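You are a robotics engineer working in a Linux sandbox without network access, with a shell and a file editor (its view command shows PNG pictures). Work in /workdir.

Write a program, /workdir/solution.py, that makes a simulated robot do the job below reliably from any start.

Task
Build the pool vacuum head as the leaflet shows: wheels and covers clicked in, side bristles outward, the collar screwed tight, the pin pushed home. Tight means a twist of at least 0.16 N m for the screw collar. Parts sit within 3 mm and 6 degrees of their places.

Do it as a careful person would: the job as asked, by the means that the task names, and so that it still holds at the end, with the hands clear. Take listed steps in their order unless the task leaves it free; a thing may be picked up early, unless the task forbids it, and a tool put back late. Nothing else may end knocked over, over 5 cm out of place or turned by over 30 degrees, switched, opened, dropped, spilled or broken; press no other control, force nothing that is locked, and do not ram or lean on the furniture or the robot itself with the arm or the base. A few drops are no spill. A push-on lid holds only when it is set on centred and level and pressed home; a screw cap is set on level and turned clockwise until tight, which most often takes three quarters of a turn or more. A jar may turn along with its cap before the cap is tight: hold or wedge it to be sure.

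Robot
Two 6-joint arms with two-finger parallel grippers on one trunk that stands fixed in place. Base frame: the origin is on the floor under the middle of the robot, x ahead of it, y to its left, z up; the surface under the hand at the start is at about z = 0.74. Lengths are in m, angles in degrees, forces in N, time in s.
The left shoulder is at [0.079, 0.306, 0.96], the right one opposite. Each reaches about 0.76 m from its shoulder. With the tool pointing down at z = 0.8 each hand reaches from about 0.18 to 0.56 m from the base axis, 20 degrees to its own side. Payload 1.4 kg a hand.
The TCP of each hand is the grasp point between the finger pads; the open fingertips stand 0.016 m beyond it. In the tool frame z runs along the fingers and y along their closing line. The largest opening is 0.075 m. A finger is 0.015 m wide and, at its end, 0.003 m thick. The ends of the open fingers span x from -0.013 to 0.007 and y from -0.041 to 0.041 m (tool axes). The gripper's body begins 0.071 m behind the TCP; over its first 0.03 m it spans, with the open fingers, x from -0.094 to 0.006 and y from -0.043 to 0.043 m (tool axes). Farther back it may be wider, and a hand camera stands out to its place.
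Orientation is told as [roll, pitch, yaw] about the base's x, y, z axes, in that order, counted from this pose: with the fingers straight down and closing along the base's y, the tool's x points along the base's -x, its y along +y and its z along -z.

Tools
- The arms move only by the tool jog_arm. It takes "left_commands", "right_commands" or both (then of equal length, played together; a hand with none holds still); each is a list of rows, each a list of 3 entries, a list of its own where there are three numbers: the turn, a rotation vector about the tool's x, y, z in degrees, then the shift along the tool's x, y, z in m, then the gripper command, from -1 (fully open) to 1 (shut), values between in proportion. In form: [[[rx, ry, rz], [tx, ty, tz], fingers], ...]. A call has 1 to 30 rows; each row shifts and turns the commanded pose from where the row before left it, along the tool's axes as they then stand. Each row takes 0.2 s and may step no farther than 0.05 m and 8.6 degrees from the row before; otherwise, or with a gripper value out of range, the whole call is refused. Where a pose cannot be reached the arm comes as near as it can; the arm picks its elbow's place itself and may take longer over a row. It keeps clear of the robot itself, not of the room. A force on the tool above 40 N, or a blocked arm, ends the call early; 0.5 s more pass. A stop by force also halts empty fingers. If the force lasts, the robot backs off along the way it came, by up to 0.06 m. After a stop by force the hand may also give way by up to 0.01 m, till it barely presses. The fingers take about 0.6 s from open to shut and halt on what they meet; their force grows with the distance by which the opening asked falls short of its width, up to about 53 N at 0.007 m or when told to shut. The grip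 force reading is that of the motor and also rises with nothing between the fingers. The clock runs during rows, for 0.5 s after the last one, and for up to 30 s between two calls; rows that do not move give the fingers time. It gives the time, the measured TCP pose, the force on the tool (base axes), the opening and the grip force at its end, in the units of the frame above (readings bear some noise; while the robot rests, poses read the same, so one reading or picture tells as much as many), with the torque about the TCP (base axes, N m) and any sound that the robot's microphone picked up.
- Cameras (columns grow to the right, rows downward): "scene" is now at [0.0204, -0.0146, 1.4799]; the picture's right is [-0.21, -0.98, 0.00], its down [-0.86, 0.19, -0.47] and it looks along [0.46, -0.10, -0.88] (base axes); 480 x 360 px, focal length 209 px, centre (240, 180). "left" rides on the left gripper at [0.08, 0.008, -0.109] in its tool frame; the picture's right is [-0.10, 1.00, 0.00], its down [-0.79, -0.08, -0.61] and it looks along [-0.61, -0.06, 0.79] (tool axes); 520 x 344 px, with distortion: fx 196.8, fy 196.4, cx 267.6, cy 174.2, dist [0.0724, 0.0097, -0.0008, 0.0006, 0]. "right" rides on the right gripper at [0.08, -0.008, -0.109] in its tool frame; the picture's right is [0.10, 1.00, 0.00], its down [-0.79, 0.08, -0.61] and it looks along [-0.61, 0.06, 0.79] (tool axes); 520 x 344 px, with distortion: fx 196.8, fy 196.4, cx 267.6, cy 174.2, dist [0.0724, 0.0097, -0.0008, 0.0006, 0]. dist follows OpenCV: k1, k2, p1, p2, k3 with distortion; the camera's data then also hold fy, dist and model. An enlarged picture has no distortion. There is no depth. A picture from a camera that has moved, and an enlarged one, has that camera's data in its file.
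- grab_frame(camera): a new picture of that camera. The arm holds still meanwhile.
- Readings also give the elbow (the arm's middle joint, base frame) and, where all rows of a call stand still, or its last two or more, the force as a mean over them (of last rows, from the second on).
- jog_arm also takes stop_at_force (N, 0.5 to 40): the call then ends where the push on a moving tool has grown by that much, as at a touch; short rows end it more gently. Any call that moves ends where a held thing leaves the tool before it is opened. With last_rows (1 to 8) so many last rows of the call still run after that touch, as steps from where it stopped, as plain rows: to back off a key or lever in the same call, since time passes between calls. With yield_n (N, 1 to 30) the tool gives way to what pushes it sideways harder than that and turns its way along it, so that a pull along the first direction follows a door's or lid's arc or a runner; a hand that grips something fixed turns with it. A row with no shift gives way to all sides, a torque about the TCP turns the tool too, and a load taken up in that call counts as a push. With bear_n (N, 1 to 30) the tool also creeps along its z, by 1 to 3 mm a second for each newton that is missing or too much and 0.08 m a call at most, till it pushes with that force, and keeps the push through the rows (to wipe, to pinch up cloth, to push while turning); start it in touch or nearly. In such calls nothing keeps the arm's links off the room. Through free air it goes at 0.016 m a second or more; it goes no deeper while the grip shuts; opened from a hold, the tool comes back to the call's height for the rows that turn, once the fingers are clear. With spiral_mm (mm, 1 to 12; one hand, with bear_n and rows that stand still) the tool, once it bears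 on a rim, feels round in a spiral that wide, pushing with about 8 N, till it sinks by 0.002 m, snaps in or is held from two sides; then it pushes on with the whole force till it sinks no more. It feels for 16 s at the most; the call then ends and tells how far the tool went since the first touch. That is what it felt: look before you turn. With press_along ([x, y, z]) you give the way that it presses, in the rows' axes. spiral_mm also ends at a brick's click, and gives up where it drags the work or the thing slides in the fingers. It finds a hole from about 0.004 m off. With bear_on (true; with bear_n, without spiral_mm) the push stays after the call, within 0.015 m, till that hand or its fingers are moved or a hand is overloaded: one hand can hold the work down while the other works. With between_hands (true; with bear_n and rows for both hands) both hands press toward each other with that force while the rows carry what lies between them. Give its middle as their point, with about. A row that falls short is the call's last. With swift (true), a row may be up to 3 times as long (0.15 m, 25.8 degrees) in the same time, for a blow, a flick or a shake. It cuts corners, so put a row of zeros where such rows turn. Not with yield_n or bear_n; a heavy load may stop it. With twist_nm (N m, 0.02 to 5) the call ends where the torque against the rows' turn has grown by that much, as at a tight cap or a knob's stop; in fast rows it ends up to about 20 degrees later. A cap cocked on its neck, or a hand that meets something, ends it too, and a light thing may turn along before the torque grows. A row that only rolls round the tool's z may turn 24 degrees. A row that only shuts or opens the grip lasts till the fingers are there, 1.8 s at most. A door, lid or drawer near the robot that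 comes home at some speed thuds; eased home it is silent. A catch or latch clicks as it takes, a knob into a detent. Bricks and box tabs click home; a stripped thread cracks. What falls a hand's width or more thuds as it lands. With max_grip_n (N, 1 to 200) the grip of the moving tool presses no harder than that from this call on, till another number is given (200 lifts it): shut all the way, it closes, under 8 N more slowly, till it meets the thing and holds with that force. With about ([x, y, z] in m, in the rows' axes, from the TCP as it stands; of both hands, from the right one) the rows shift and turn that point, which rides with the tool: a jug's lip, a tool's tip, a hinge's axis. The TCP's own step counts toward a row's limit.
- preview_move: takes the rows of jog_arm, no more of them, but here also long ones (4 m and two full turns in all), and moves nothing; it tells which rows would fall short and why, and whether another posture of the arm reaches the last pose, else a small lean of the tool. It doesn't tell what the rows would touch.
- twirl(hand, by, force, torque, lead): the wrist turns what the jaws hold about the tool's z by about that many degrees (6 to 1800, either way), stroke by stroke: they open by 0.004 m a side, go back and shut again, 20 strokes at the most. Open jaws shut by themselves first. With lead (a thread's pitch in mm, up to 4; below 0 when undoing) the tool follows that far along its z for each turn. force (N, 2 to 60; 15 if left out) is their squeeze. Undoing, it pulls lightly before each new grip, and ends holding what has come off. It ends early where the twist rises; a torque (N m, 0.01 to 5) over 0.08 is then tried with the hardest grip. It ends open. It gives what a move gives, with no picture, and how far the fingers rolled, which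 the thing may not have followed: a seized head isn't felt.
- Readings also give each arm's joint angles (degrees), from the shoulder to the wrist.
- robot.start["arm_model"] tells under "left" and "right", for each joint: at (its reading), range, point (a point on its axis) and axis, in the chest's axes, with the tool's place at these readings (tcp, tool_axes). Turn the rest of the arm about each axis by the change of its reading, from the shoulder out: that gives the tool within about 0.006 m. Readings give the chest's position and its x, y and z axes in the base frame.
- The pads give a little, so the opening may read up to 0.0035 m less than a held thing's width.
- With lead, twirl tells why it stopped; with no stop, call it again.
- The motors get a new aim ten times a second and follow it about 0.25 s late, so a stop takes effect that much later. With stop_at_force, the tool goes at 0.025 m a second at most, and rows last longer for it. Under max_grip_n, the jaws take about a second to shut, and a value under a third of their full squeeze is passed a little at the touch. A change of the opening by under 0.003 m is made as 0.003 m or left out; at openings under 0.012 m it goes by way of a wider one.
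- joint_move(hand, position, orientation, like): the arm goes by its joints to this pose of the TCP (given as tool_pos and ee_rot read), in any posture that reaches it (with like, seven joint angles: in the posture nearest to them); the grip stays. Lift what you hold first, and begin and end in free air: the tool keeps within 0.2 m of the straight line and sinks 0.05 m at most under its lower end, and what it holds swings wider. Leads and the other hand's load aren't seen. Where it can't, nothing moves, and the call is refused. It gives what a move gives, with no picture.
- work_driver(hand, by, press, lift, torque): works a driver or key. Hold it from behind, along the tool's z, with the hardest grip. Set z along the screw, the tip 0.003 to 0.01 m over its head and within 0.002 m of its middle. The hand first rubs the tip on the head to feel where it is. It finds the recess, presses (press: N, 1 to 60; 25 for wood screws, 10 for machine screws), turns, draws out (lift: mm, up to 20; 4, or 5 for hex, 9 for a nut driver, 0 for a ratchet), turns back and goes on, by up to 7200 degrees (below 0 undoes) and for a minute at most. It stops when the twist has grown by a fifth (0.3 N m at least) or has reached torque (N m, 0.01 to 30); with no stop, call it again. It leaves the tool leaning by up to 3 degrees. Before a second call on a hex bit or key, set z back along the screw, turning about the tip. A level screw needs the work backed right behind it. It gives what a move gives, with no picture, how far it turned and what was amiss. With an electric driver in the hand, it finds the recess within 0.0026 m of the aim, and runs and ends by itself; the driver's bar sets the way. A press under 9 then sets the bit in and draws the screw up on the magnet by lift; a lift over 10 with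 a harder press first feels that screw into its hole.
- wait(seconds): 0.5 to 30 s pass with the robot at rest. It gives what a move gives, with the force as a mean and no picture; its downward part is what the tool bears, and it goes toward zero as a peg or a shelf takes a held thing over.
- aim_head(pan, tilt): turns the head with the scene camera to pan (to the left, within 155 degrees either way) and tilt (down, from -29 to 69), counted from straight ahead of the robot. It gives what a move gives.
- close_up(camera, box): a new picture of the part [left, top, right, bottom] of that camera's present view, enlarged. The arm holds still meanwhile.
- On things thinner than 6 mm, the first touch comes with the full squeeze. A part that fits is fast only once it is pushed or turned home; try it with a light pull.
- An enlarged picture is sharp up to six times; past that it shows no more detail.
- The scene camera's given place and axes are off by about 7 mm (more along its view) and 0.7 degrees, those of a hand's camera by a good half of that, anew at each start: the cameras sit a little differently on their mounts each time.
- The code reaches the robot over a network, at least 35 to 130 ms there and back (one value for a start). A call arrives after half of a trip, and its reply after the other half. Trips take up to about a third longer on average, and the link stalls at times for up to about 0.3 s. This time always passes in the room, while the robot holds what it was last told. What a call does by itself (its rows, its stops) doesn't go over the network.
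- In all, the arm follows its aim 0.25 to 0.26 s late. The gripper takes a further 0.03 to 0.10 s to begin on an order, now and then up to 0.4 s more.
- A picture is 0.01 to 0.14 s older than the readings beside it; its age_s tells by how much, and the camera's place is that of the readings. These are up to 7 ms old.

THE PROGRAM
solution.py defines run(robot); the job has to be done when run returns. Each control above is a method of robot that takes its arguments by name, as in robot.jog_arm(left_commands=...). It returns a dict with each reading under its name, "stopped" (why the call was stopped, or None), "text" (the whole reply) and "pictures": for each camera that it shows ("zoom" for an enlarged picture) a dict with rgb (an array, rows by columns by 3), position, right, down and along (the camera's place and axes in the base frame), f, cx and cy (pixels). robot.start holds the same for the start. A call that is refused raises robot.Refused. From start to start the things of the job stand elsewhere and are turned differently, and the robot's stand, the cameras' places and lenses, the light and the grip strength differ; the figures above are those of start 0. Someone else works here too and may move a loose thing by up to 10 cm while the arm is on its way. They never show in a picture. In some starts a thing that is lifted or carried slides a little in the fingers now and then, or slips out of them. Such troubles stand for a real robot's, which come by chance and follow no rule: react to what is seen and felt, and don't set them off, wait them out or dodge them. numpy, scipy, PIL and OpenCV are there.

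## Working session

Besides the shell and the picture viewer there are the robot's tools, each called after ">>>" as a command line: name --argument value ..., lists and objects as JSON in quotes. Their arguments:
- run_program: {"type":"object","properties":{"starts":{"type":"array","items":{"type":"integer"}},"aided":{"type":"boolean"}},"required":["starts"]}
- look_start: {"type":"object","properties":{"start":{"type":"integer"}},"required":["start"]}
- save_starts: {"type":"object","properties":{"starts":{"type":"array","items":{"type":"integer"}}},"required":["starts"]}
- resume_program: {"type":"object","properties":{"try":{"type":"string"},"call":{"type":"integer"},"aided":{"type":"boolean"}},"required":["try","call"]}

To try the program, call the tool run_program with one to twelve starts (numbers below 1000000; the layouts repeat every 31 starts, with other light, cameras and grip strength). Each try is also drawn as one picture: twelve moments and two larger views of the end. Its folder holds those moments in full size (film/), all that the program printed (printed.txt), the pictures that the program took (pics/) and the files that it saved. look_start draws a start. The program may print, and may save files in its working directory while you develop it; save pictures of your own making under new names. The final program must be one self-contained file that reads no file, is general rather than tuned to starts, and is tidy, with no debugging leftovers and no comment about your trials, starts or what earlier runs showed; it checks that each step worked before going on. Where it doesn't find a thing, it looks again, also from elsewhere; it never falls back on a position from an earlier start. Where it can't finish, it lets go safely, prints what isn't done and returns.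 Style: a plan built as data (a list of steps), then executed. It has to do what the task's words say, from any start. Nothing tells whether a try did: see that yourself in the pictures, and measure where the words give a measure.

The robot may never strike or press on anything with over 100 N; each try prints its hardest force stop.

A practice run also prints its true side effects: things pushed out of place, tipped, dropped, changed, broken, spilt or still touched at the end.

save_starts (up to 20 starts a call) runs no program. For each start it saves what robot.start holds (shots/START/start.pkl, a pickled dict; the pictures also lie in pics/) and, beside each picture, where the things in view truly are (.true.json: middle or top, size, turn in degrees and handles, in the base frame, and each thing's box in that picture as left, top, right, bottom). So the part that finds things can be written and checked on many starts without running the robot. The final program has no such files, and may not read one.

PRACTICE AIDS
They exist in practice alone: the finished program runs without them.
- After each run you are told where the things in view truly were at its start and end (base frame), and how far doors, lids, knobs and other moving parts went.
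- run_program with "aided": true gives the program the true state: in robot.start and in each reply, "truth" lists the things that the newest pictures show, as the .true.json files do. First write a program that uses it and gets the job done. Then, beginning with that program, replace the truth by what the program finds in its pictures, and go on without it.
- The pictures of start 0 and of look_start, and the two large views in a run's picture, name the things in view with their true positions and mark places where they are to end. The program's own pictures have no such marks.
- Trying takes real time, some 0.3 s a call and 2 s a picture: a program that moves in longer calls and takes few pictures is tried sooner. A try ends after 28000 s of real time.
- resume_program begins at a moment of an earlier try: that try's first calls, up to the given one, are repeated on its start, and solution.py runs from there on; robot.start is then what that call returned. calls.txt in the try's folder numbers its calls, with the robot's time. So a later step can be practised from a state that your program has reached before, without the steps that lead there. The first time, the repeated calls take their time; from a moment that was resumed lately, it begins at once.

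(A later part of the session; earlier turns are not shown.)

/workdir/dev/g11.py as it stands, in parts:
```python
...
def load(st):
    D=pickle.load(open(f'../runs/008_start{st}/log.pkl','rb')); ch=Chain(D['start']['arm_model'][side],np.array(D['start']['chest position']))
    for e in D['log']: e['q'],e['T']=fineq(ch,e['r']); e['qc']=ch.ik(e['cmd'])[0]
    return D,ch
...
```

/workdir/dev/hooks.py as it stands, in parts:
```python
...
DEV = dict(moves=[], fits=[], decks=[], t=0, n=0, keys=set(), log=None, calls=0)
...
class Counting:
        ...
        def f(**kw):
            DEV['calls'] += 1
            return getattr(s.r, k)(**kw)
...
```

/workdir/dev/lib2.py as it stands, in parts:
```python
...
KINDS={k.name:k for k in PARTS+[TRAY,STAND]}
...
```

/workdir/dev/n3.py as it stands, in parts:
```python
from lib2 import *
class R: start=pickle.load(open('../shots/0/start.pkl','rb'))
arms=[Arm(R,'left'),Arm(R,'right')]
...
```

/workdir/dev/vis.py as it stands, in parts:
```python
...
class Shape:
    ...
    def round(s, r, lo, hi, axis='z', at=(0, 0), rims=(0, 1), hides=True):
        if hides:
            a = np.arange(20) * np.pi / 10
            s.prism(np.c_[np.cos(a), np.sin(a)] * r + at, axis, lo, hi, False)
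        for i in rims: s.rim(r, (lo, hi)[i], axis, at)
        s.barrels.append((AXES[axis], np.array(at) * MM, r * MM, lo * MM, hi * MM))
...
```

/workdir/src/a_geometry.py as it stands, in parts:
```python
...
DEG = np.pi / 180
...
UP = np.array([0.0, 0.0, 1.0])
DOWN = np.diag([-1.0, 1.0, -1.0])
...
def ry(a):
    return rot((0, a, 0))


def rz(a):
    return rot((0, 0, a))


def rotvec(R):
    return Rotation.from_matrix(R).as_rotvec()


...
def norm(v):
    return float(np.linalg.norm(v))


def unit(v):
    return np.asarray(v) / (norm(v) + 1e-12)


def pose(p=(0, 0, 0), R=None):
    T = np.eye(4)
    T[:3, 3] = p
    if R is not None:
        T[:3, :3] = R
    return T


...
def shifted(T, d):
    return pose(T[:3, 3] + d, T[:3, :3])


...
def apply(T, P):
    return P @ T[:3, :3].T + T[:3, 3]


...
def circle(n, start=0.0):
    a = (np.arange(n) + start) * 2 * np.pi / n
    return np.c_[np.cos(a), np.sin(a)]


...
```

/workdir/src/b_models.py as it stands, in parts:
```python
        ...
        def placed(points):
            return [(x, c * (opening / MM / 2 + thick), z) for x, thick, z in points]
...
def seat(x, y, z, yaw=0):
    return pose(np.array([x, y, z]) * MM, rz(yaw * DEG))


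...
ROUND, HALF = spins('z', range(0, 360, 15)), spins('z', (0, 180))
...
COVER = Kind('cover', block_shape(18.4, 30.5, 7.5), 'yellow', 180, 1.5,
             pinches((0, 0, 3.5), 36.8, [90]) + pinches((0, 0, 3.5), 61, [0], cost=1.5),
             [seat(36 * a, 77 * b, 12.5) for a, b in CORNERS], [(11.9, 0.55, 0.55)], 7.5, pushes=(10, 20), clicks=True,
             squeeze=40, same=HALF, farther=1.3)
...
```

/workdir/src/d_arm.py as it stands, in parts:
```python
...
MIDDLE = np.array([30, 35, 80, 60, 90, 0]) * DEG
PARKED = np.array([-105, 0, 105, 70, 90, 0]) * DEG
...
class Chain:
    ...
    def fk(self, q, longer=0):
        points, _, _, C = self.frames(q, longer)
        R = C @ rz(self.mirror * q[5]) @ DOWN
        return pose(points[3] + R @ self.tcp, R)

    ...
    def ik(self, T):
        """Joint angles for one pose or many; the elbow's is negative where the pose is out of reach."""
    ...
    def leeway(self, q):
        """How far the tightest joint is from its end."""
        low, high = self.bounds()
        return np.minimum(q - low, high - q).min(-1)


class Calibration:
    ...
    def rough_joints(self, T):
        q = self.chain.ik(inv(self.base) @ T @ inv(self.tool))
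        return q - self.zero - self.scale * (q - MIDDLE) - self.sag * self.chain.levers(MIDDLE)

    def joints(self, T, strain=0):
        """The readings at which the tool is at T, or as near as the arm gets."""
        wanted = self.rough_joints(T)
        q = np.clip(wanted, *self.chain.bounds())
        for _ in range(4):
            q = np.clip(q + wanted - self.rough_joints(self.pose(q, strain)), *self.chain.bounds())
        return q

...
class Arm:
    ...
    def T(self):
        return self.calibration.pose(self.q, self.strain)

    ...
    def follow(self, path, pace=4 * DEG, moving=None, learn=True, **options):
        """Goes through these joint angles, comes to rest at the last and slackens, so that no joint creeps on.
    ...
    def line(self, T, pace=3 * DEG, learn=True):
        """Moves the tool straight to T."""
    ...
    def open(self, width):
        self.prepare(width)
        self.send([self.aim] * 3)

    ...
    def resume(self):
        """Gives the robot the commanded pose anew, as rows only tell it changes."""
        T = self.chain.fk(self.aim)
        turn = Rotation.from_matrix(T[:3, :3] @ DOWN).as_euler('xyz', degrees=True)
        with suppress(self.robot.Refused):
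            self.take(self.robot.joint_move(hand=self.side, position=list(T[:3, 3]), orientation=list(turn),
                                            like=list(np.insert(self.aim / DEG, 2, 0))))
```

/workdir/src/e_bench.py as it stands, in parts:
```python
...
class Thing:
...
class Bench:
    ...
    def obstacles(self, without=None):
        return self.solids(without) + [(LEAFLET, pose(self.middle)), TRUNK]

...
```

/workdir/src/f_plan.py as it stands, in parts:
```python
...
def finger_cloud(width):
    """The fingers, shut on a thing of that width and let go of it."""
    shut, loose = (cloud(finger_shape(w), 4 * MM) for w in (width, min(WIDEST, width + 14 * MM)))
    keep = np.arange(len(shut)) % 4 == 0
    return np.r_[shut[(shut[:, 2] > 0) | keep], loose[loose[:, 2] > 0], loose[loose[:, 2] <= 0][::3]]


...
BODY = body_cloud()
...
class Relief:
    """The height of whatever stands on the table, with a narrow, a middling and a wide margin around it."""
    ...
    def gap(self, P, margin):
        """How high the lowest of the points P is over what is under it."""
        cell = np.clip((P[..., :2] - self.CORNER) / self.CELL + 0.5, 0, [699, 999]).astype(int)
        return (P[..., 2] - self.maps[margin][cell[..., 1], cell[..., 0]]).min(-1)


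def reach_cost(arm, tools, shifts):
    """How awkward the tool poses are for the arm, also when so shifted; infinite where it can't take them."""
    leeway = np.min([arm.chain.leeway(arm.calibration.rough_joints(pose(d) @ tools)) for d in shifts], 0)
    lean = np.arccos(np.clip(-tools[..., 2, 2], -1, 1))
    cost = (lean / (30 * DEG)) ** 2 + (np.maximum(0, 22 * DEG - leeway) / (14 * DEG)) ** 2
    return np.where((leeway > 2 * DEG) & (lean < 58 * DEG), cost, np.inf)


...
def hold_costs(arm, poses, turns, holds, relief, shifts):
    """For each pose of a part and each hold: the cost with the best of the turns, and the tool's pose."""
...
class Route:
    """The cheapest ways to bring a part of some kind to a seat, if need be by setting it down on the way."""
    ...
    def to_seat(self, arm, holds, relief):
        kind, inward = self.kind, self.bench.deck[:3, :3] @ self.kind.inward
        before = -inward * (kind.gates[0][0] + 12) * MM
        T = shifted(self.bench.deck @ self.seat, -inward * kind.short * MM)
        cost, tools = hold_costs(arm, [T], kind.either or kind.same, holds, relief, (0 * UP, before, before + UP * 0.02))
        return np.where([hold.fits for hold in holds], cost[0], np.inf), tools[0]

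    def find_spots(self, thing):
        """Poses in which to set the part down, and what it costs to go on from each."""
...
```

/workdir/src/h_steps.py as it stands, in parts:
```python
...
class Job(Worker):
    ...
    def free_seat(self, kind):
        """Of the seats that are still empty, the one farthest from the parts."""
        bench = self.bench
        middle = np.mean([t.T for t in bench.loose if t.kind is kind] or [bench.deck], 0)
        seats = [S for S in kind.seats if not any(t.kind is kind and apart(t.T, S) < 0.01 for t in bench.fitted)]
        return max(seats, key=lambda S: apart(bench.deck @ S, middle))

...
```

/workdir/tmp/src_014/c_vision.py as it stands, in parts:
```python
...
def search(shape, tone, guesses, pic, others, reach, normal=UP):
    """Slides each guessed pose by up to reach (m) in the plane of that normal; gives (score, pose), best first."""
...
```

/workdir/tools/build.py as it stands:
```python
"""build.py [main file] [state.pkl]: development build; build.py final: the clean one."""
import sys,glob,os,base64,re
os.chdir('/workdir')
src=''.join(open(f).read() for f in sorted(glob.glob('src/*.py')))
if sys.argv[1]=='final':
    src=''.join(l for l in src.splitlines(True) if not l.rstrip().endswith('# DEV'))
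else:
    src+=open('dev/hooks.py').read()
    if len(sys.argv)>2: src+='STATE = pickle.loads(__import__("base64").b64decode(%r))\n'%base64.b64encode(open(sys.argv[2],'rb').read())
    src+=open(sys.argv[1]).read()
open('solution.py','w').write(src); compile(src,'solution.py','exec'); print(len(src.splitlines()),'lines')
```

```bash
cd /workdir/dev; cat > n4.py <<'E'
from lib2 import *
for st,name in (('36','cover'),('39','weight'),('47','pin'),('48','wheel'),('50','brush')):
    class R: start=pickle.load(open(f'../shots/{int(st)%31}/start.pkl','rb'))
    w=Job(R); b=w.bench; b.deck,b.middle,L,F=pickle.load(open(f'../tmp/fail{st}.pkl','rb'))
    b.loose=[Thing(KINDS[n],T) for n,T in L]; b.fitted=[Thing(KINDS[n],T) for n,T in F]
    k=KINDS[name]; r=Route(b,w.arms,k,w.free_seat(k)); print('==',st,name,r.seat[:3,3]*1e3)
    for t in [t for t in b.loose if t.kind is k][:1]:
        rel=Relief(b.obstacles(t)); r.find_spots(t); print(t.T[:3,3],rotvec(t.T[:3,:3])/DEG,'spots',np.isfinite(r.spots[1]).sum())
        for i,a in enumerate(w.arms):
            c,tools=hold_costs(a,[t.T],k.same,k.pinches,rel,r.LIFTS); f=lambda c:' '.join('%.0f'%v if v<99 else '-' for v in c)
            rc=np.min([reach_cost(a,np.array([t.T@pose(R=S)@h.tool for h in k.pinches]),r.LIFTS) for S in k.same],0)
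            print(a.side,'reach',f(rc),'\n  pick ',f(c[0]),'\n  seat ',f(r.to_seat(a,k.pinches,rel)[0]),'\n  onw  ',f(r.spots[2][i]))
E
python n4.py
```

```text
== 36 cover [ 36.  -77.   12.5]
[ 0.38 -0.28  0.75] [ 0.47 -0.03 76.35] spots 0
left reach - - - - - - - - - - - - - - - - - - 
  pick  - - - - - - - - - - - - - - - - - - 
  seat  - - - - - - - - - - - - - - - - - - 
  onw   - - - - - - - - - - - - - - - - - -
right reach 3 1 0 0 0 0 1 2 3 1 0 0 0 0 0 1 2 3 
  pick  3 1 0 0 0 0 1 2 4 2 2 2 2 2 2 3 4 - 
  seat  - - - - - - - - - - - - - - - - - - 
  onw   - - - - - - - - - - - - - - - - - -
== 39 weight [36.   77.    8.45]
[0.74 0.33 0.75] [ -0.06   0.02 -89.61] spots 142
left reach - - - - - - - - 3 - - - - - - - - - 
  pick  - - - - - - - - - - - - - - - - - - 
  seat  - 1 1 0 0 0 1 2 4 - - - - - - - - - 
  onw   5 1 1 0 0 0 1 2 4 6 5 5 5 5 5 6 7 9
right reach - - - - - - - - - - - - - - - - - - 
  pick  - - - - - - - - - - - - - - - - - - 
  seat  - - - - - - 1 2 - - - - - - - - - - 
  onw   5 4 4 4 4 4 1 2 8 6 5 5 5 5 5 6 7 9
== 47 pin [ 54.  -21.8  34.2]
[ 0.68 -0.22  0.75] [  -0.09    0.15 -138.74] spots 272
left reach - - - - - - - - - - - - - - - - - - - - - - 
  pick  - - - - - - - - - - - - - - - - - - - - - - 
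  seat  - - - - - - - - - - - - - - - 3 3 - - - - - 
  onw   - 9 8 7 7 7 7 7 8 9 - - 9 8 7 3 3 7 7 8 8 -
right reach - - - - - - - - - - - - - - - - - - - - - - 
  pick  - - - - - - - - - - - - - - - - - - - - - - 
  seat  - - - - - - - - - 3 4 - - - - - - - - - - - 
  onw   - 10 9 7 7 7 7 7 8 3 4 - 10 9 9 8 8 8 9 9 8 -
== 48 wheel [ 36.  134.    4.3]
[0.28 0.14 0.76] [-68.21   5.67  35.85] spots 144
left reach 5 - 5 5 - 5 4 - 5 2 1 0 0 0 0 1 2 3 6 5 3 2 1 1 1 1 1 2 
  pick  - - - - - - - - - - 2 1 2 3 - - - - - - - - - - - - - - 
  seat  - - 1 0 0 0 1 2 3 - - - - - - - - - - - - - - - - - - - 
  onw   4 4 1 0 0 0 1 2 3 - - - - - 7 6 5 5 5 5 5 6 7 9 - - - -
right reach 5 5 - 5 - - 5 - - 2 1 0 0 0 0 1 2 3 5 3 2 1 0 0 0 0 1 2 
  pick  - - - - - - - - - 3 3 1 2 - - - - - - - - - - - - 2 2 3 
  seat  - - - - - - 1 2 3 - - - - - - - - - - - - - - - - - - - 
  onw   4 4 4 4 4 4 1 2 3 - - - - - 8 7 6 5 5 5 6 6 7 9 - - - -
== 50 brush [   0.   -169.     11.84]
[ 0.63 -0.37  0.75] [  -0.18    0.07 -117.69] spots 270
left reach - - - - - - - - - - - - - - - - - - - - - - - - - - - - - - - - - - - - 
  pick  - - - - - - - - - - - - - - - - - - - - - - - - - - - - - - - - - - - - 
  seat  - - - - - - - - - - - - - - - - - - - - - - - - - - - - - - - - - - - - 
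  onw   6 5 5 5 5 5 6 7 9 6 5 5 5 5 5 6 7 9 6 6 6 6 6 6 6 7 8 6 6 6 6 6 6 6 7 8
right reach - - - - - - 1 2 3 - - - - - - - - - - - - - - - - - - - - - - - - - - - 
  pick  - - - - - - - - - - - - - - - - - - - - - - - - - - - - - - - - - - - - 
  seat  2 1 1 1 1 1 3 - - - - 1 1 1 1 2 3 5 - - - - - - - - - - - - - 3 2 3 3 4 
  onw   2 1 1 1 1 1 3 7 9 6 5 1 1 1 1 2 3 5 6 6 6 6 6 6 6 7 8 6 6 6 6 3 2 3 3 4
```

```bash
cd /workdir/dev; cat > n5.py <<'E'
from lib2 import *
st='36'
class R: start=pickle.load(open(f'../shots/{int(st)%31}/start.pkl','rb'))
w=Job(R); b=w.bench; b.deck,b.middle,L,F=pickle.load(open(f'../tmp/fail{st}.pkl','rb'))
b.loose=[Thing(KINDS[n],T) for n,T in L]; b.fitted=[Thing(KINDS[n],T) for n,T in F]
k=COVER; rel=Relief(b.obstacles())
for a in w.arms:
  for S in HALF:
    for h in k.pinches:
        T=b.deck@k.seats[1]@pose(R=S)@h.tool
        q=a.calibration.rough_joints(T); c=reach_cost(a,T[None],(0*UP,UP*.044))[0]
        if np.isfinite(c): print(a.side,h.width,(q/DEG).round(),'%.1f'%c,'fingers %.1f body %.1f'%(rel.gap(placed(T[None],finger_cloud(h.width)),0)[0]*1e3,rel.gap(placed(T[None],BODY),1)[0]*1e3))
E
python n5.py
```

```text
left 0.061 [37. 67. 45. 60. 96. 37.] 1.0 fingers -0.5 body 68.4
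left 0.061 [ 39.  56.  66.  42. 103.  38.] 0.4 fingers -1.2 body 55.4
left 0.061 [ 42.  49.  82.  26. 109.  38.] 1.0 fingers -1.8 body 53.7
left 0.061 [ 44.  45.  93.  10. 117.  37.] 1.8 fingers -2.2 body 48.0
left 0.061 [ 47.  44. 103.  -6. 124.  34.] 2.8 fingers -2.4 body 27.0
left 0.0368 [ 39.  67.  45.  62.  82. -50.] 1.0 fingers 0.4 body 59.4
left 0.0368 [ 36.  58.  62.  47.  74. -52.] 0.4 fingers -0.5 body 46.4
left 0.0368 [ 33.  53.  75.  35.  65. -53.] 1.0 fingers -1.3 body 40.0
left 0.0368 [ 30.  49.  84.  23.  56. -53.] 1.8 fingers -2.2 body 15.8
left 0.0368 [ 27.  48.  92.  11.  47. -51.] 2.8 fingers -3.0 body -9.0
right 0.0368 [ 37.  61.  57.  56.  82. -53.] 0.1 fingers 0.4 body 59.7
right 0.0368 [ 33.  54.  70.  44.  73. -55.] 0.4 fingers -0.5 body 71.1
right 0.0368 [ 30.  50.  81.  34.  64. -56.] 1.0 fingers -1.3 body 56.9
right 0.0368 [ 27.  47.  89.  23.  55. -56.] 1.8 fingers -2.2 body 48.0
right 0.0368 [ 24.  46.  96.  13.  45. -56.] 2.8 fingers -3.0 body 27.0
right 0.061 [34. 61. 57. 54. 96. 34.] 0.1 fingers -0.5 body 68.4
right 0.061 [ 36.  52.  75.  37. 102.  35.] 0.4 fingers -1.2 body 55.4
right 0.061 [ 39.  45.  89.  21. 108.  35.] 1.0 fingers -1.8 body 53.7
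right 0.061 [ 41.  42. 101.   5. 115.  34.] 1.8 fingers -2.2 body 48.0
right 0.061 [ 44.  40. 110. -11. 122.  32.] 2.8 fingers -2.4 body 27.0
```

```bash
cd /workdir; grep -nE "TROUBLE|place|take |KEYS" runs/017_start49/log.txt | sed -E 's/ +/ /g' | cut -c1-190 | sed -n 8,60p; grep -n -i "reach" runs/017_start49/calls.txt | head -5 | cut -c1-300; grep -l "out of reach" runs/01[5-7]*/log.txt
```

```text
106: 202 377 take weight left 0.0 at [372.3 505.7 748.4] w 0.0296 q [-35.5 42.8 96.6 38.7 90.9 9.5]
113: 209 387 place True [342.8 -41.6 781.5] q [ 53.4 53.2 71. 51.9 87. -43.5]
133: 246 440 take weight left 0.9 at [541.8 551.6 748.1] w 0.0296 q [-27.9 61.6 60.3 36.8 88.9 -12.4]
140: 256 454 place True [413.9 -38.4 780.2] q [ 42.5 50.6 76.8 36. 74. -52.5]
167: 297 511 take weight left 1.1 at [250.2 347.5 751.2] w 0.0296 q [-25. 30.6 128.4 38. 83.5 15.2]
174: 304 521 place True [344.5 119.2 780.5] q [ 20.3 25.1 128.8 20.4 76.5 104.1]
191: 328 556 take weight left 1.8 at [629.2 340.7 747.6] w 0.0296 q [-3.6 71.1 41.7 45.7 93.1 0. ]
196: 340 576 KEYS {'stopped in row 7 (left hand)': 'the held thing left the tool; the commanded pose is now the measured one'}
198: 341 576 TROUBLE Halted('stopped in row 7 (left hand): the held thing left the tool; the commanded pose is now the measured one')
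201: 358 612 take weight left 1.9 at [628.8 342.5 747.5] w 0.0296 q [-3.7 71.3 41.3 46. 93.3 0.5]
208: 367 626 place True [415.5 117.6 783. ] q [ 25. 34.8 105.4 28.7 70.2 -69.9]
228: 398 678 take cover right 4.8 at [ 444.1 -237. 746.3] w 0.0368 q [ 3.8 47.7 89.7 45.1 88.5 54.7]
235: 405 687 place False [240.1 -75.3 761.6] q [ 55.2 31.9 118. 32.2 88.1 -38.5]
238: 420 729 KEYS {'left hand out of reach, approached as far as the arm can': "row 6 (row 6: the arm would meet the robot's body; short by 0.007 m and 0.0 degrees)"}
239: 421 730 TROUBLE Halted('left hand out of reach, approached as far as the arm can')
242: 429 742 take cover left 0.8 at [238.5 -79.9 746.3] w 0.0368 q [ 67.7 54. 74.6 49.6 89.4 -28.1]
249: 436 751 place True [343.7 114.5 782.6] q [ 39.7 33.4 108.5 37.3 89.7 -57.5]
270: 471 809 take cover right 4.8 at [ 267.8 -314.4 746.5] w 0.0368 q [ 7.5 17.2 144.8 20.2 88.7 -76.5]
277: 478 819 place False [240.2 -75.1 762.8] q [ 54.9 31.3 118.6 31.7 87.6 -38.4]
280: 494 859 TROUBLE Halted('left hand out of reach, approached as far as the arm can')
283: 502 870 take cover left 0.8 at [238.8 -76.9 746.1] w 0.0368 q [ 67.5 53.4 75.7 49. 89.3 -28.7]
290: 509 880 place True [416.4 111.6 784.5] q [ 33.6 43.8 89.3 45.8 89.8 -63.3]
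311: 549 942 take cover right 2.8 at [ 601.4 -414.6 747.1] w 0.0368 q [-11.1 72.3 40.5 49.2 92.8 5.5]
318: 567 968 place False [ 516.1 -385.9 760.5] q [ -8.1 56.9 70.5 52. 109.4 77.6]
322: 577 984 take cover right 0.8 at [ 514.2 -385.1 747. ] w 0.0368 q [-15.4 60.4 64.4 57.2 89.2 70.1]
329: 584 993 place True [342.4 -36.9 782.2] q [ 46.6 45.1 87.7 49.2 88.1 -46.7]
358: 630 1060 take cover right 12.4 at [ 570.4 -203.5 746.6] w 0.061 q [ 3.1 56. 78.4 23.5 54.8 -54.7]
365: 638 1070 place False [ 489.5 -308.4 760.1] q [ -9.8 44.2 100.3 22.3 52.2 -68.8]
369: 650 1091 take cover right 0.8 at [ 493.3 -304.8 746.7] w 0.0368 q [-2.9 60.2 65. 56.7 88.9 22.8]
376: 657 1100 place True [412.6 -36.3 783.8] q [ 40.3 56.2 66.4 59.4 87.6 -53. ]
398: 686 1142 take brush right 4.8 at [ 323.2 -426.7 752.6] w 0.057 q [-18.1 32.2 116.9 33.9 90.6 -48.6]
405: 693 1151 place False [ 240. -135.4 766.9] q [ 47.5 23.2 131.5 26.6 87.2 -46.1]
410: 710 1196 take brush left 1.0 at [ 239.3 -139.6 751.1] w 0.057 q [ 69. 56. 68.3 43.9 86.2 -26.5]
417: 717 1205 place True [380.3 206.6 783. ] q [ 19.3 26.7 118.6 29.9 80.5 -77.9]
556: 998 1570 TROUBLE Trouble('the brush does not go in')
557: 999 1573 place False [240.1 160.6 764.7] q [ 46.9 20.4 136.6 23.7 89.6 -50.2]
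562:1013 1599 take brush left 1.8 at [237.5 168.5 752.6] w 0.057 q [ 46.7 17.4 139.9 21.5 89.9 -51.1]
563:1015 1602 TROUBLE Halted('left hand out of reach, approached as far as the arm can')
566:1024 1624 take brush left 1.4 at [237. 167.6 753.1] w 0.057 q [ 19.5 9.5 156.7 9.6 79.7 101.8]
568:1028 1630 TROUBLE Halted('left hand out of reach, approached as far as the arm can')
573:1039 1657 take brush left 1.3 at [237.4 168.1 753.2] w 0.057 q [ 19.1 9.7 156.6 9.8 79.4 101.6]
575:1043 1662 TROUBLE Halted('left hand out of reach, approached as far as the arm can')
578:1051 1675 take brush left 1.4 at [237.2 167.9 753.2] w 0.057 q [ 19.4 9.7 156.4 10.1 79.7 101.9]
579:1053 1678 TROUBLE Halted('left hand out of reach, approached as far as the arm can')
582:1061 1690 take brush left 1.4 at [237.5 168.2 753.9] w 0.057 q [ 19.2 9.3 156.6 9.9 79.6 101.7]
584:1065 1696 TROUBLE Halted('left hand out of reach, approached as far as the arm can')
586:1070 1710 STEP 22 take the hands clear real 3326 cpu 131
runs/017_start32/log.txt
runs/017_start40/log.txt
runs/017_start49/log.txt
```

```bash
cd /workdir; cat > dev/x18.py <<'E'
def run(robot):
    DEV['start']=robot.start; arm=Arm(robot,'left'); right=Arm(robot,'right'); rng=np.random.default_rng(0); out=[]
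    right.resume(); raised = right.calibration.joints(shifted(right.T, UP * max(0, 1.0 - right.T[2, 3]))); right.follow([raised, np.r_[-60 * DEG, PARKED[1:]], PARKED], 6 * DEG)
    def row(A,B): return [list(rotvec(A[:3,:3].T@B[:3,:3])/DEG),list((B-A)[:3,3]@A[:3,:3]),-1]
    while len(out)<350:
        h=rng.uniform(-85,20)*DEG; z=rng.choice([rng.uniform(.76,.85),rng.uniform(.76,1.02)]); d=np.array([np.cos(h),np.sin(h),0])
        R=rz(h+rng.uniform(-110,110)*DEG)@ry(-rng.uniform(-20,40)*DEG)@DOWN
        A=pose([.40,rng.uniform(-.1,.4),z],R); B=pose([.10,A[1,3]+rng.uniform(-.1,.1),z],R)
        if arm.chain.leeway(arm.chain.ik(A))<5*DEG: continue
        M=arm.chain.fk(MIDDLE*[0,1,1,1,1,1])
        try: r=robot.preview_move(left_commands=[row(arm.T,M),row(M,A),row(A,B)])
        except robot.Refused as e: r=dict(text=repr(e))
        out.append((A,B,r['text']))
        if len(out)<6: print(r['text'][:400])
    pickle.dump(out,open('prev.pkl','wb'))
E
python tools/build.py dev/x18.py
```

```text
2180 lines
```

>>> run_program --starts '[31]'

```text
start 31: the program ran to its end; ended at 40 s after 352 calls; force stops 0; side effects: none; picture: runs/018_start31/film.png
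truly, at the start (base frame, m): vacuum head deck middle [0.346, -0.141, 0.771], turned -90.0 degrees; ballast weight middle [0.545, 0.374, 0.748], turned 38.0 degrees; ballast weight middle [0.346, 0.299, 0.748], turned -3.0 degrees; ballast weight middle [0.477, 0.248, 0.748], turned -17.0 degrees; ballast weight middle [0.377, 0.389, 0.748], turned -115.0 degrees; side brush middle [0.387, -0.488, 0.752], turned -52.0 degrees; side brush middle [0.546, -0.484, 0.752], turned -46.0 degrees; slip ring middle [0.488, 0.009, 0.756], turned -107.0 degrees; hose swivel middle [0.563, 0.091, 0.769], turned 89.0 degrees; pole fork middle [0.5, -0.336, 0.802], turned -109.0 degrees; vacuum wheel middle [0.205, 0.05, 0.76], turned 114.0 degrees; weight cover middle [0.432, -0.62, 0.748], turned 76.0 degrees; vacuum wheel middle [0.465, 0.351, 0.76], turned -73.0 degrees; weight cover middle [0.231, -0.479, 0.748], turned 1.0 degrees; vacuum wheel middle [0.632, 0.242, 0.76], turned -27.0 degrees; weight cover middle [0.218, -0.334, 0.748], turned 130.0 degrees
truly, at the end (base frame, m): vacuum head deck middle [0.346, -0.141, 0.771], turned -90.0 degrees; ballast weight middle [0.545, 0.374, 0.748], turned 38.0 degrees; ballast weight middle [0.346, 0.299, 0.748], turned -3.0 degrees; ballast weight middle [0.477, 0.248, 0.748], turned -17.0 degrees; ballast weight middle [0.377, 0.389, 0.748], turned -115.0 degrees; side brush middle [0.387, -0.488, 0.752], turned -52.0 degrees; side brush middle [0.546, -0.484, 0.752], turned -46.0 degrees; slip ring middle [0.488, 0.009, 0.756], turned -107.0 degrees; hose swivel middle [0.563, 0.091, 0.769], turned 89.0 degrees; pole fork middle [0.5, -0.336, 0.802], turned -109.0 degrees; vacuum wheel middle [0.205, 0.05, 0.76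], turned 114.0 degrees; weight cover middle [0.432, -0.62, 0.748], turned 76.0 degrees; vacuum wheel middle [0.465, 0.351, 0.76], turned -73.0 degrees; weight cover middle [0.231, -0.479, 0.748], turned 1.0 degrees; vacuum wheel middle [0.632, 0.242, 0.76], turned -27.0 degrees; weight cover middle [0.218, -0.334, 0.748], turned 130.0 degrees
left hand would fall short: row 3 (row 3: the arm would meet the robot's body; short by 0.179 m and 0.0 degrees; no clear posture reaches the last pose from here)
left hand would fall short: row 3 (row 3: the arm would meet the robot's body; short by 0.081 m and 0.0 degrees; no clear posture reaches the last pose from here)
every row is in reach
left hand would fall short: row 3 (row 3: the arm would meet the robot's body; short by 0.132 m and 0.0 degrees; no clear posture reaches the last pose from here)
left hand would fall short: row 3 (row 3: the arm would meet the robot's body; short by 0.133 m and 0.0 degrees; no clear posture reaches the last pose from here)
```

```bash
cd /workdir/dev; cat > n6.py <<'E'
from lib2 import *
import re,collections
class R: start=pickle.load(open(f'../shots/0/start.pkl','rb'))
a=Arm(R,'left'); D=pickle.load(open('../runs/018_start31/prev.pkl','rb'))
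print(collections.Counter(re.sub(r'[\d.]{3,}','#',t)[:130] for _,_,t in D).most_common(8))
E=[]
for A,B,t in D:
    m=re.search(r"short: row 3 \(row 3: the arm would meet the robot's body; short by ([\d.]+) m and 0.0",t)
    if m: E.append((shifted(B,unit((A-B)[:3,3])*float(m[1])),1))
    elif 'every row' in t: E.append((B,0))
pickle.dump(E,open('../tmp/self.pkl','wb'))
im=np.full((900,1400,3),255,np.uint8)
for T,hit in E:
    q=a.chain.ik(T); cam=apply(T,np.array([.085,0,-.11])); wr=apply(T,np.array([-.044,0,-.166]))
    for k,P in enumerate((T[:3,3],cam,wr)):
        c=(0,200,0) if not hit else tuple(int(v) for v in cv2.applyColorMap(np.uint8([[np.clip((P[2]-.75)/.4,0,1)*255]]),cv2.COLORMAP_COOL)[0,0])
        cv2.circle(im,(int((.5-P[1])*1000)+700*(k%2),int((.42-P[0])*1000)+450*(k//2)),3,c,-1)
for k in range(3):
    for x in (0,.1,.2,.3): cv2.line(im,(700*(k%2),int((.42-x)*1000)+450*(k//2)),(700*(k%2)+690,int((.42-x)*1000)+450*(k//2)),(200,200,200))
    for y in (.3,0): cv2.line(im,(700*(k%2)+int((.5-y)*1000),450*(k//2)),(700*(k%2)+int((.5-y)*1000),450*(k//2)+420),(200,200,200))
cv2.imwrite('../tmp/m.png',im)
E
python n6.py
```

```text
[("left hand would fall short: row 3 (row 3: the arm would meet the robot's body; short by # m and # degrees; no clear posture reache", 307), ('every row is in reach', 22), ('left hand would fall short: row 3 (row 3: joint 6 at its end (1 is at the shoulder); short by # m and # degrees; no clear posture ', 13), ('left hand would fall short: row 3 (row 3: joint 4 at its end (1 is at the shoulder); short by # m and # degrees; no clear posture ', 7), ('left hand would fall short: row 3 (row 3: joint 4, 6 at its end (1 is at the shoulder); short by # m and # degrees; no clear postu', 1)]
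```

View /workdir/tmp/m.png

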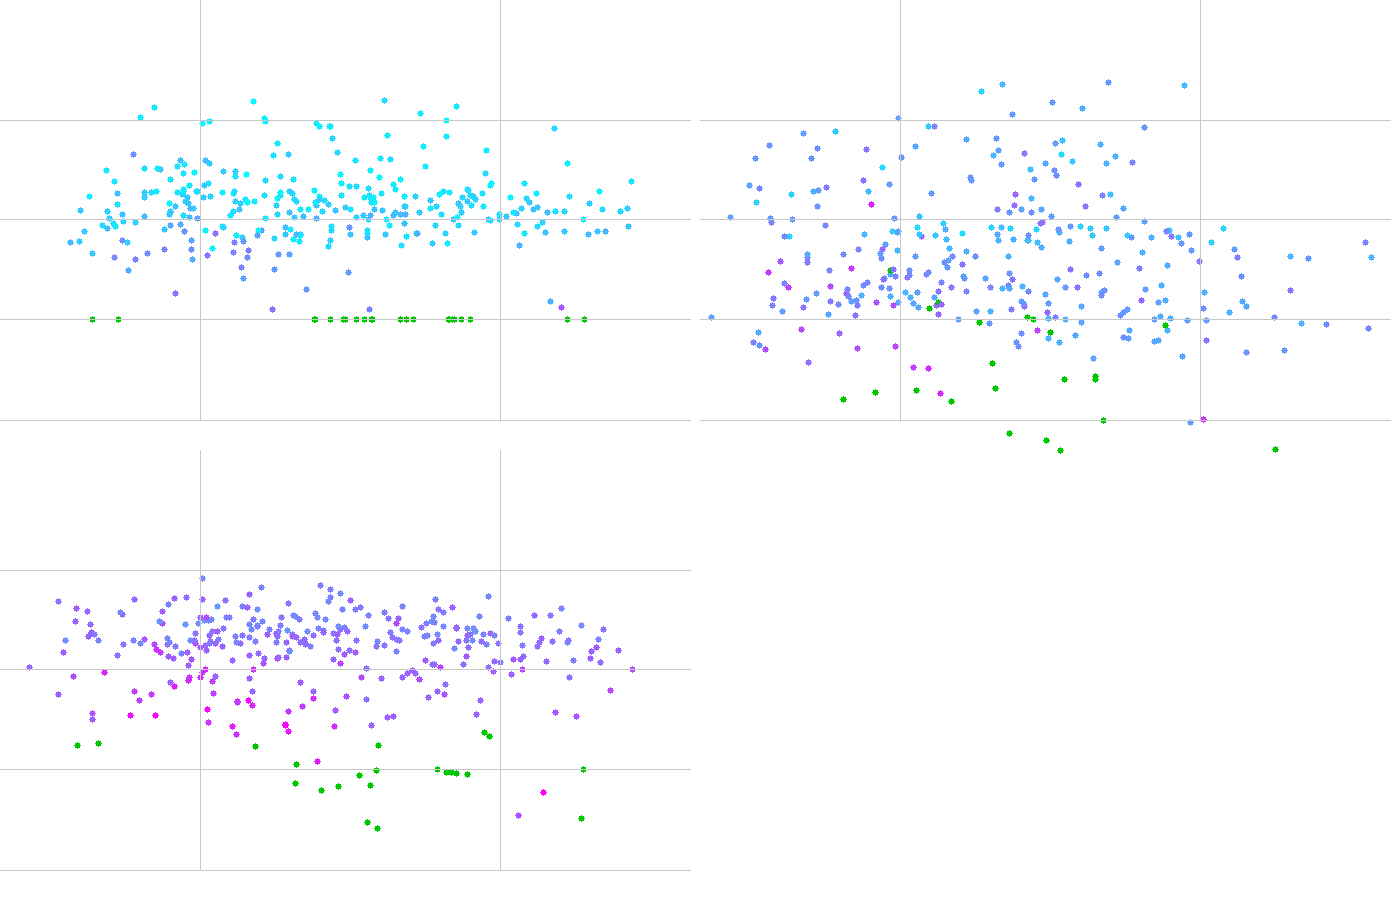

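```bash
cd /workdir/dev; cat > n7.py <<'E'
from lib2 import *
E=pickle.load(open('../tmp/self.pkl','rb')); Ts=np.array([T for T,h in E if h]); F=np.array([T for T,h in E if not h])
def gap(x,Ts):
    X0,Z0=x[:2]; out=[]
    for s in x[2:].reshape(-1,3):
        P=Ts[:,:3,:3]@[s[0],0,s[1]]+Ts[:,:3,3]; d=np.c_[P[:,0]-X0,P[:,2]-Z0]
        out.append(np.linalg.norm(np.maximum(d,0),axis=1)+np.minimum(d.max(1),0)-s[2])
    return np.array(out)
rng=np.random.default_rng(0)
for n in (2,3,4):
  best=None
  for _ in range(30):
    x0=np.r_[.15,rng.uniform(.85,1),np.c_[rng.uniform(-.06,0,n),np.linspace(0,-.18,n)+rng.normal(0,.02,n),np.full(n,.05)].ravel()]
    r=least_squares(lambda x:np.r_[gap(x,Ts).min(0)*1e3,(x[0]-.15)*100],x0,loss='soft_l1',f_scale=2)
    if best is None or r.cost<best.cost: best=r
  g=gap(best.x,Ts); print(n,best.x*1e3,np.percentile(g.min(0)*1e3,[1,5,25,50,75,95,99]),np.bincount(g.argmin(0)),gap(best.x,F).min()*1e3)
E
python n7.py
```

```text
2 [  46.25  828.41  -40.19  -47.38  190.36  145.13 -169.81   75.93] [-29.23 -17.18  -7.55   0.08   5.45  27.12  52.77] [274  33] -89.16417142292495
3 [ 154.29  864.95  -20.37   22.02   49.58  -42.21  -76.66   83.02   71.59 -134.09   33.1 ] [-27.74 -15.97  -6.03   0.2    4.65  27.7   46.98] [ 75 198  34] -60.669600953081975
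4 [ 169.64  869.54  -17.3    -2.3    35.15  -13.13   86.93    7.03  -41.89  -78.82   67.75   66.59 -129.58   23.33] [-23.42 -14.94  -5.37   0.02   4.6   20.03  46.92] [ 55  30 189  33] -75.9130421430361
```

```bash
cd /workdir/dev; cat > n8.py <<'E'
from lib2 import *
E=pickle.load(open('../tmp/self.pkl','rb')); Ts=np.array([T for T,h in E if h]); F=np.array([T for T,h in E if not h])
im=np.full((800,1500,3),255,np.uint8)
for k,p in enumerate(([0,0,0],[-.044,0,-.166],[.08,0,-.109])):
  for T,hit in E:
    P=apply(T,np.array(p)); v=T[0,2]
    c=(0,200,0) if not hit else tuple(int(v) for v in cv2.applyColorMap(np.uint8([[np.clip((T[0,0]+1)/2,0,1)*255]]),cv2.COLORMAP_JET)[0,0])
    cv2.circle(im,(int(P[0]*1400)+500*k,int((1.25-P[2])*1400)),3,c,-1)
  for x in (.1,.2,.3): cv2.line(im,(500*k+int(x*1400),0),(500*k+int(x*1400),800),(200,200,200))
for z in (.74,.8,.9,1,1.1): cv2.line(im,(0,int((1.25-z)*1400)),(1500,int((1.25-z)*1400)),(200,200,200))
cv2.imwrite('../tmp/m.png',im)
for T in Ts[np.argsort(-Ts[:,0,3])[:14]]: print((T[:3,3]*1e3).round(),T[:3,0],T[:3,2])
print(); 
for T in F[np.argsort(F[:,2,3])[:8]]: print((T[:3,3]*1e3).round(),T[:3,0],T[:3,2])
E
python n8.py
```

```text
[320. 116. 803.] [-0.78 -0.05 -0.62] [ 0.62  0.04 -0.79]
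[318. 246. 761.] [-0.82 -0.05 -0.57] [ 0.56  0.04 -0.83]
[314.  44. 786.] [-0.8   0.18 -0.57] [ 0.55 -0.12 -0.82]
[313. 346. 783.] [-0.81 -0.25 -0.52] [ 0.5   0.15 -0.85]
[306.  80. 783.] [-0.81 -0.35 -0.47] [ 0.43  0.18 -0.88]
[303. 359. 775.] [-0.78  0.34 -0.52] [ 0.48 -0.21 -0.85]
[302. 236. 773.] [-0.69 -0.45 -0.56] [ 0.47  0.31 -0.83]
[299.  53. 772.] [-0.67 -0.48 -0.56] [ 0.46  0.33 -0.83]
[298. 234. 769.] [-0.91  0.24 -0.35] [ 0.34 -0.09 -0.94]
[298. 291. 784.] [-0.62 -0.49 -0.61] [ 0.48  0.38 -0.79]
[297. 183. 783.] [-0.71 -0.5  -0.49] [ 0.4   0.28 -0.87]
[296. 298. 761.] [-0.95 -0.14 -0.28] [ 0.28  0.04 -0.96]
[294. 170. 781.] [-0.94 -0.07 -0.33] [ 0.33  0.02 -0.94]
[294. 180. 777.] [-0.95 -0.06 -0.31] [ 0.31  0.02 -0.95]

[100.  46. 876.] [-0.7   0.72  0.03] [-0.02  0.02 -1.  ]
[100. -67. 884.] [-0.05  0.99 -0.16] [ 0.01 -0.16 -0.99]
[100. 128. 884.] [0.05 0.94 0.32] [ 0.02  0.32 -0.95]
[100. 144. 885.] [-0.75  0.66 -0.07] [ 0.05 -0.04 -1.  ]
[100. 128. 895.] [-0.84  0.08 -0.54] [ 0.54 -0.05 -0.84]
[100. 157. 897.] [-0.9   0.27 -0.35] [ 0.34 -0.1  -0.94]
[100.  50. 897.] [-0.73  0.68  0.04] [-0.03  0.03 -1.  ]
[100. -84. 906.] [-0.85  0.06 -0.52] [ 0.52 -0.03 -0.85]
```

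View /workdir/tmp/m.png

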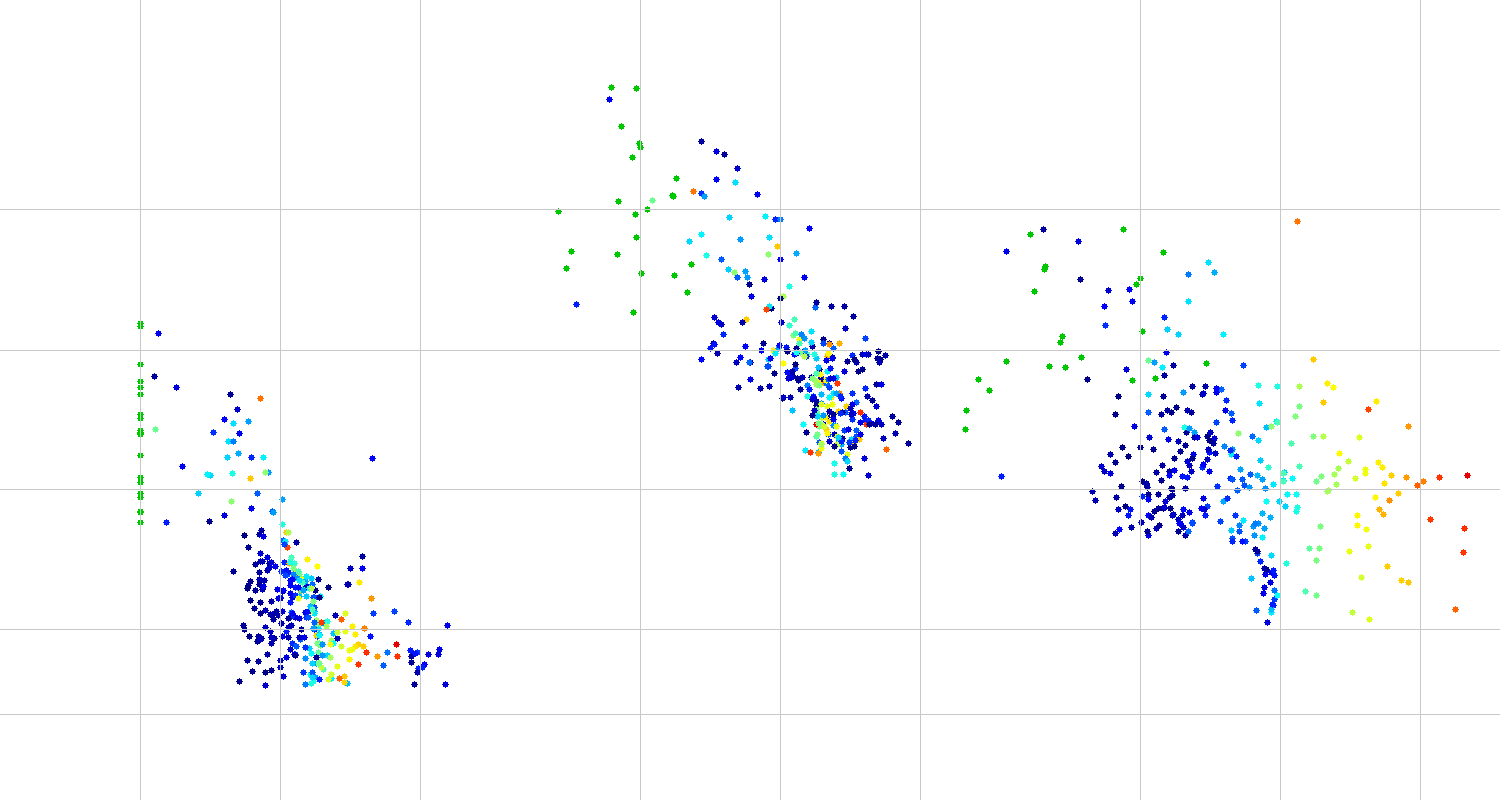

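```bash
cd /workdir/dev; cat > n7.py <<'E'
from lib2 import *
E=pickle.load(open('../tmp/self.pkl','rb')); Ts=np.array([T for T,h in E if h]); F=np.array([T for T,h in E if not h])
wr=Ts[:,:3,:3]@[-.044,0,-.166]+Ts[:,:3,3]
Ts=Ts[Ts[:,2,3]<.87]
def gap(x,Ts):
    X0,Z0=x[:2]; out=[]
    for s in x[2:].reshape(-1,4):
        o=[]
        for c in (-1,1):
            P=Ts[:,:3,:3]@[s[0],s[1]*c,s[2]]+Ts[:,:3,3]; d=np.c_[P[:,0]-X0,P[:,2]-Z0]
            o.append(np.linalg.norm(np.maximum(d,0),axis=1)+np.minimum(d.max(1),0)-s[3])
        out.append(np.min(o,0))
    return np.array(out)
rng=np.random.default_rng(0)
S=np.array([[0,.04,.01,.02],[-.06,.03,-.05,.03],[.08,0,-.11,.03],[-.09,.03,-.09,.02],[0,.05,-.06,.02]])
for n in (3,4,5):
  best=None
  for _ in range(25):
    x0=np.r_[.16,rng.uniform(.82,.87),(S[:n]+rng.normal(0,.015,(n,4))).ravel()]
    r=least_squares(lambda x:np.r_[gap(x,Ts).min(0)*1e3,np.minimum(0,gap(x,F).min(0))*1e3,(x[0]-.16)*100],x0,loss='soft_l1',f_scale=2,max_nfev=60)
    if best is None or r.cost<best.cost: best=r
  g=gap(best.x,Ts); print(n,best.x[:2]*1e3,'\n',best.x[2:].reshape(-1,4)*1e3,np.percentile(g.min(0)*1e3,[1,5,25,50,75,95,99]),np.bincount(g.argmin(0)),gap(best.x,F).min()*1e3)
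E
python n7.py
```

```text
3 [132.39 838.19] 
 [[ -11.79   33.72  -29.23   61.98]
 [ -87.35   53.84  -52.48   42.67]
 [  84.81   12.41 -121.77   46.19]] [-9.91 -6.87 -2.04 -0.2   2.86 11.09 42.97] [182  35  52] 5.159192630479134
4 [143.05 849.96] 
 [[  -3.1    34.7    -5.17   36.27]
 [  -2.84   50.45  -48.77   35.33]
 [  76.91    5.07 -128.22   41.37]
 [ -82.21   46.22  -60.44   40.04]] [-9.86 -4.13 -1.39  0.04  1.52  8.14 45.92] [ 74 114  42  39] -4.699825728290661
5 [142.29 849.88] 
 [[  -3.07   34.72   -5.3    37.  ]
 [ -45.96   35.85  -54.88   50.21]
 [  77.23   -5.46 -128.48   41.6 ]
 [ -89.35   58.54  -57.16   27.37]
 [  -1.97   51.28  -49.07   35.  ]] [-9.89 -4.05 -1.41  0.03  1.42  7.1  45.93] [ 74   8  43  33 111] -5.221085007040757
```

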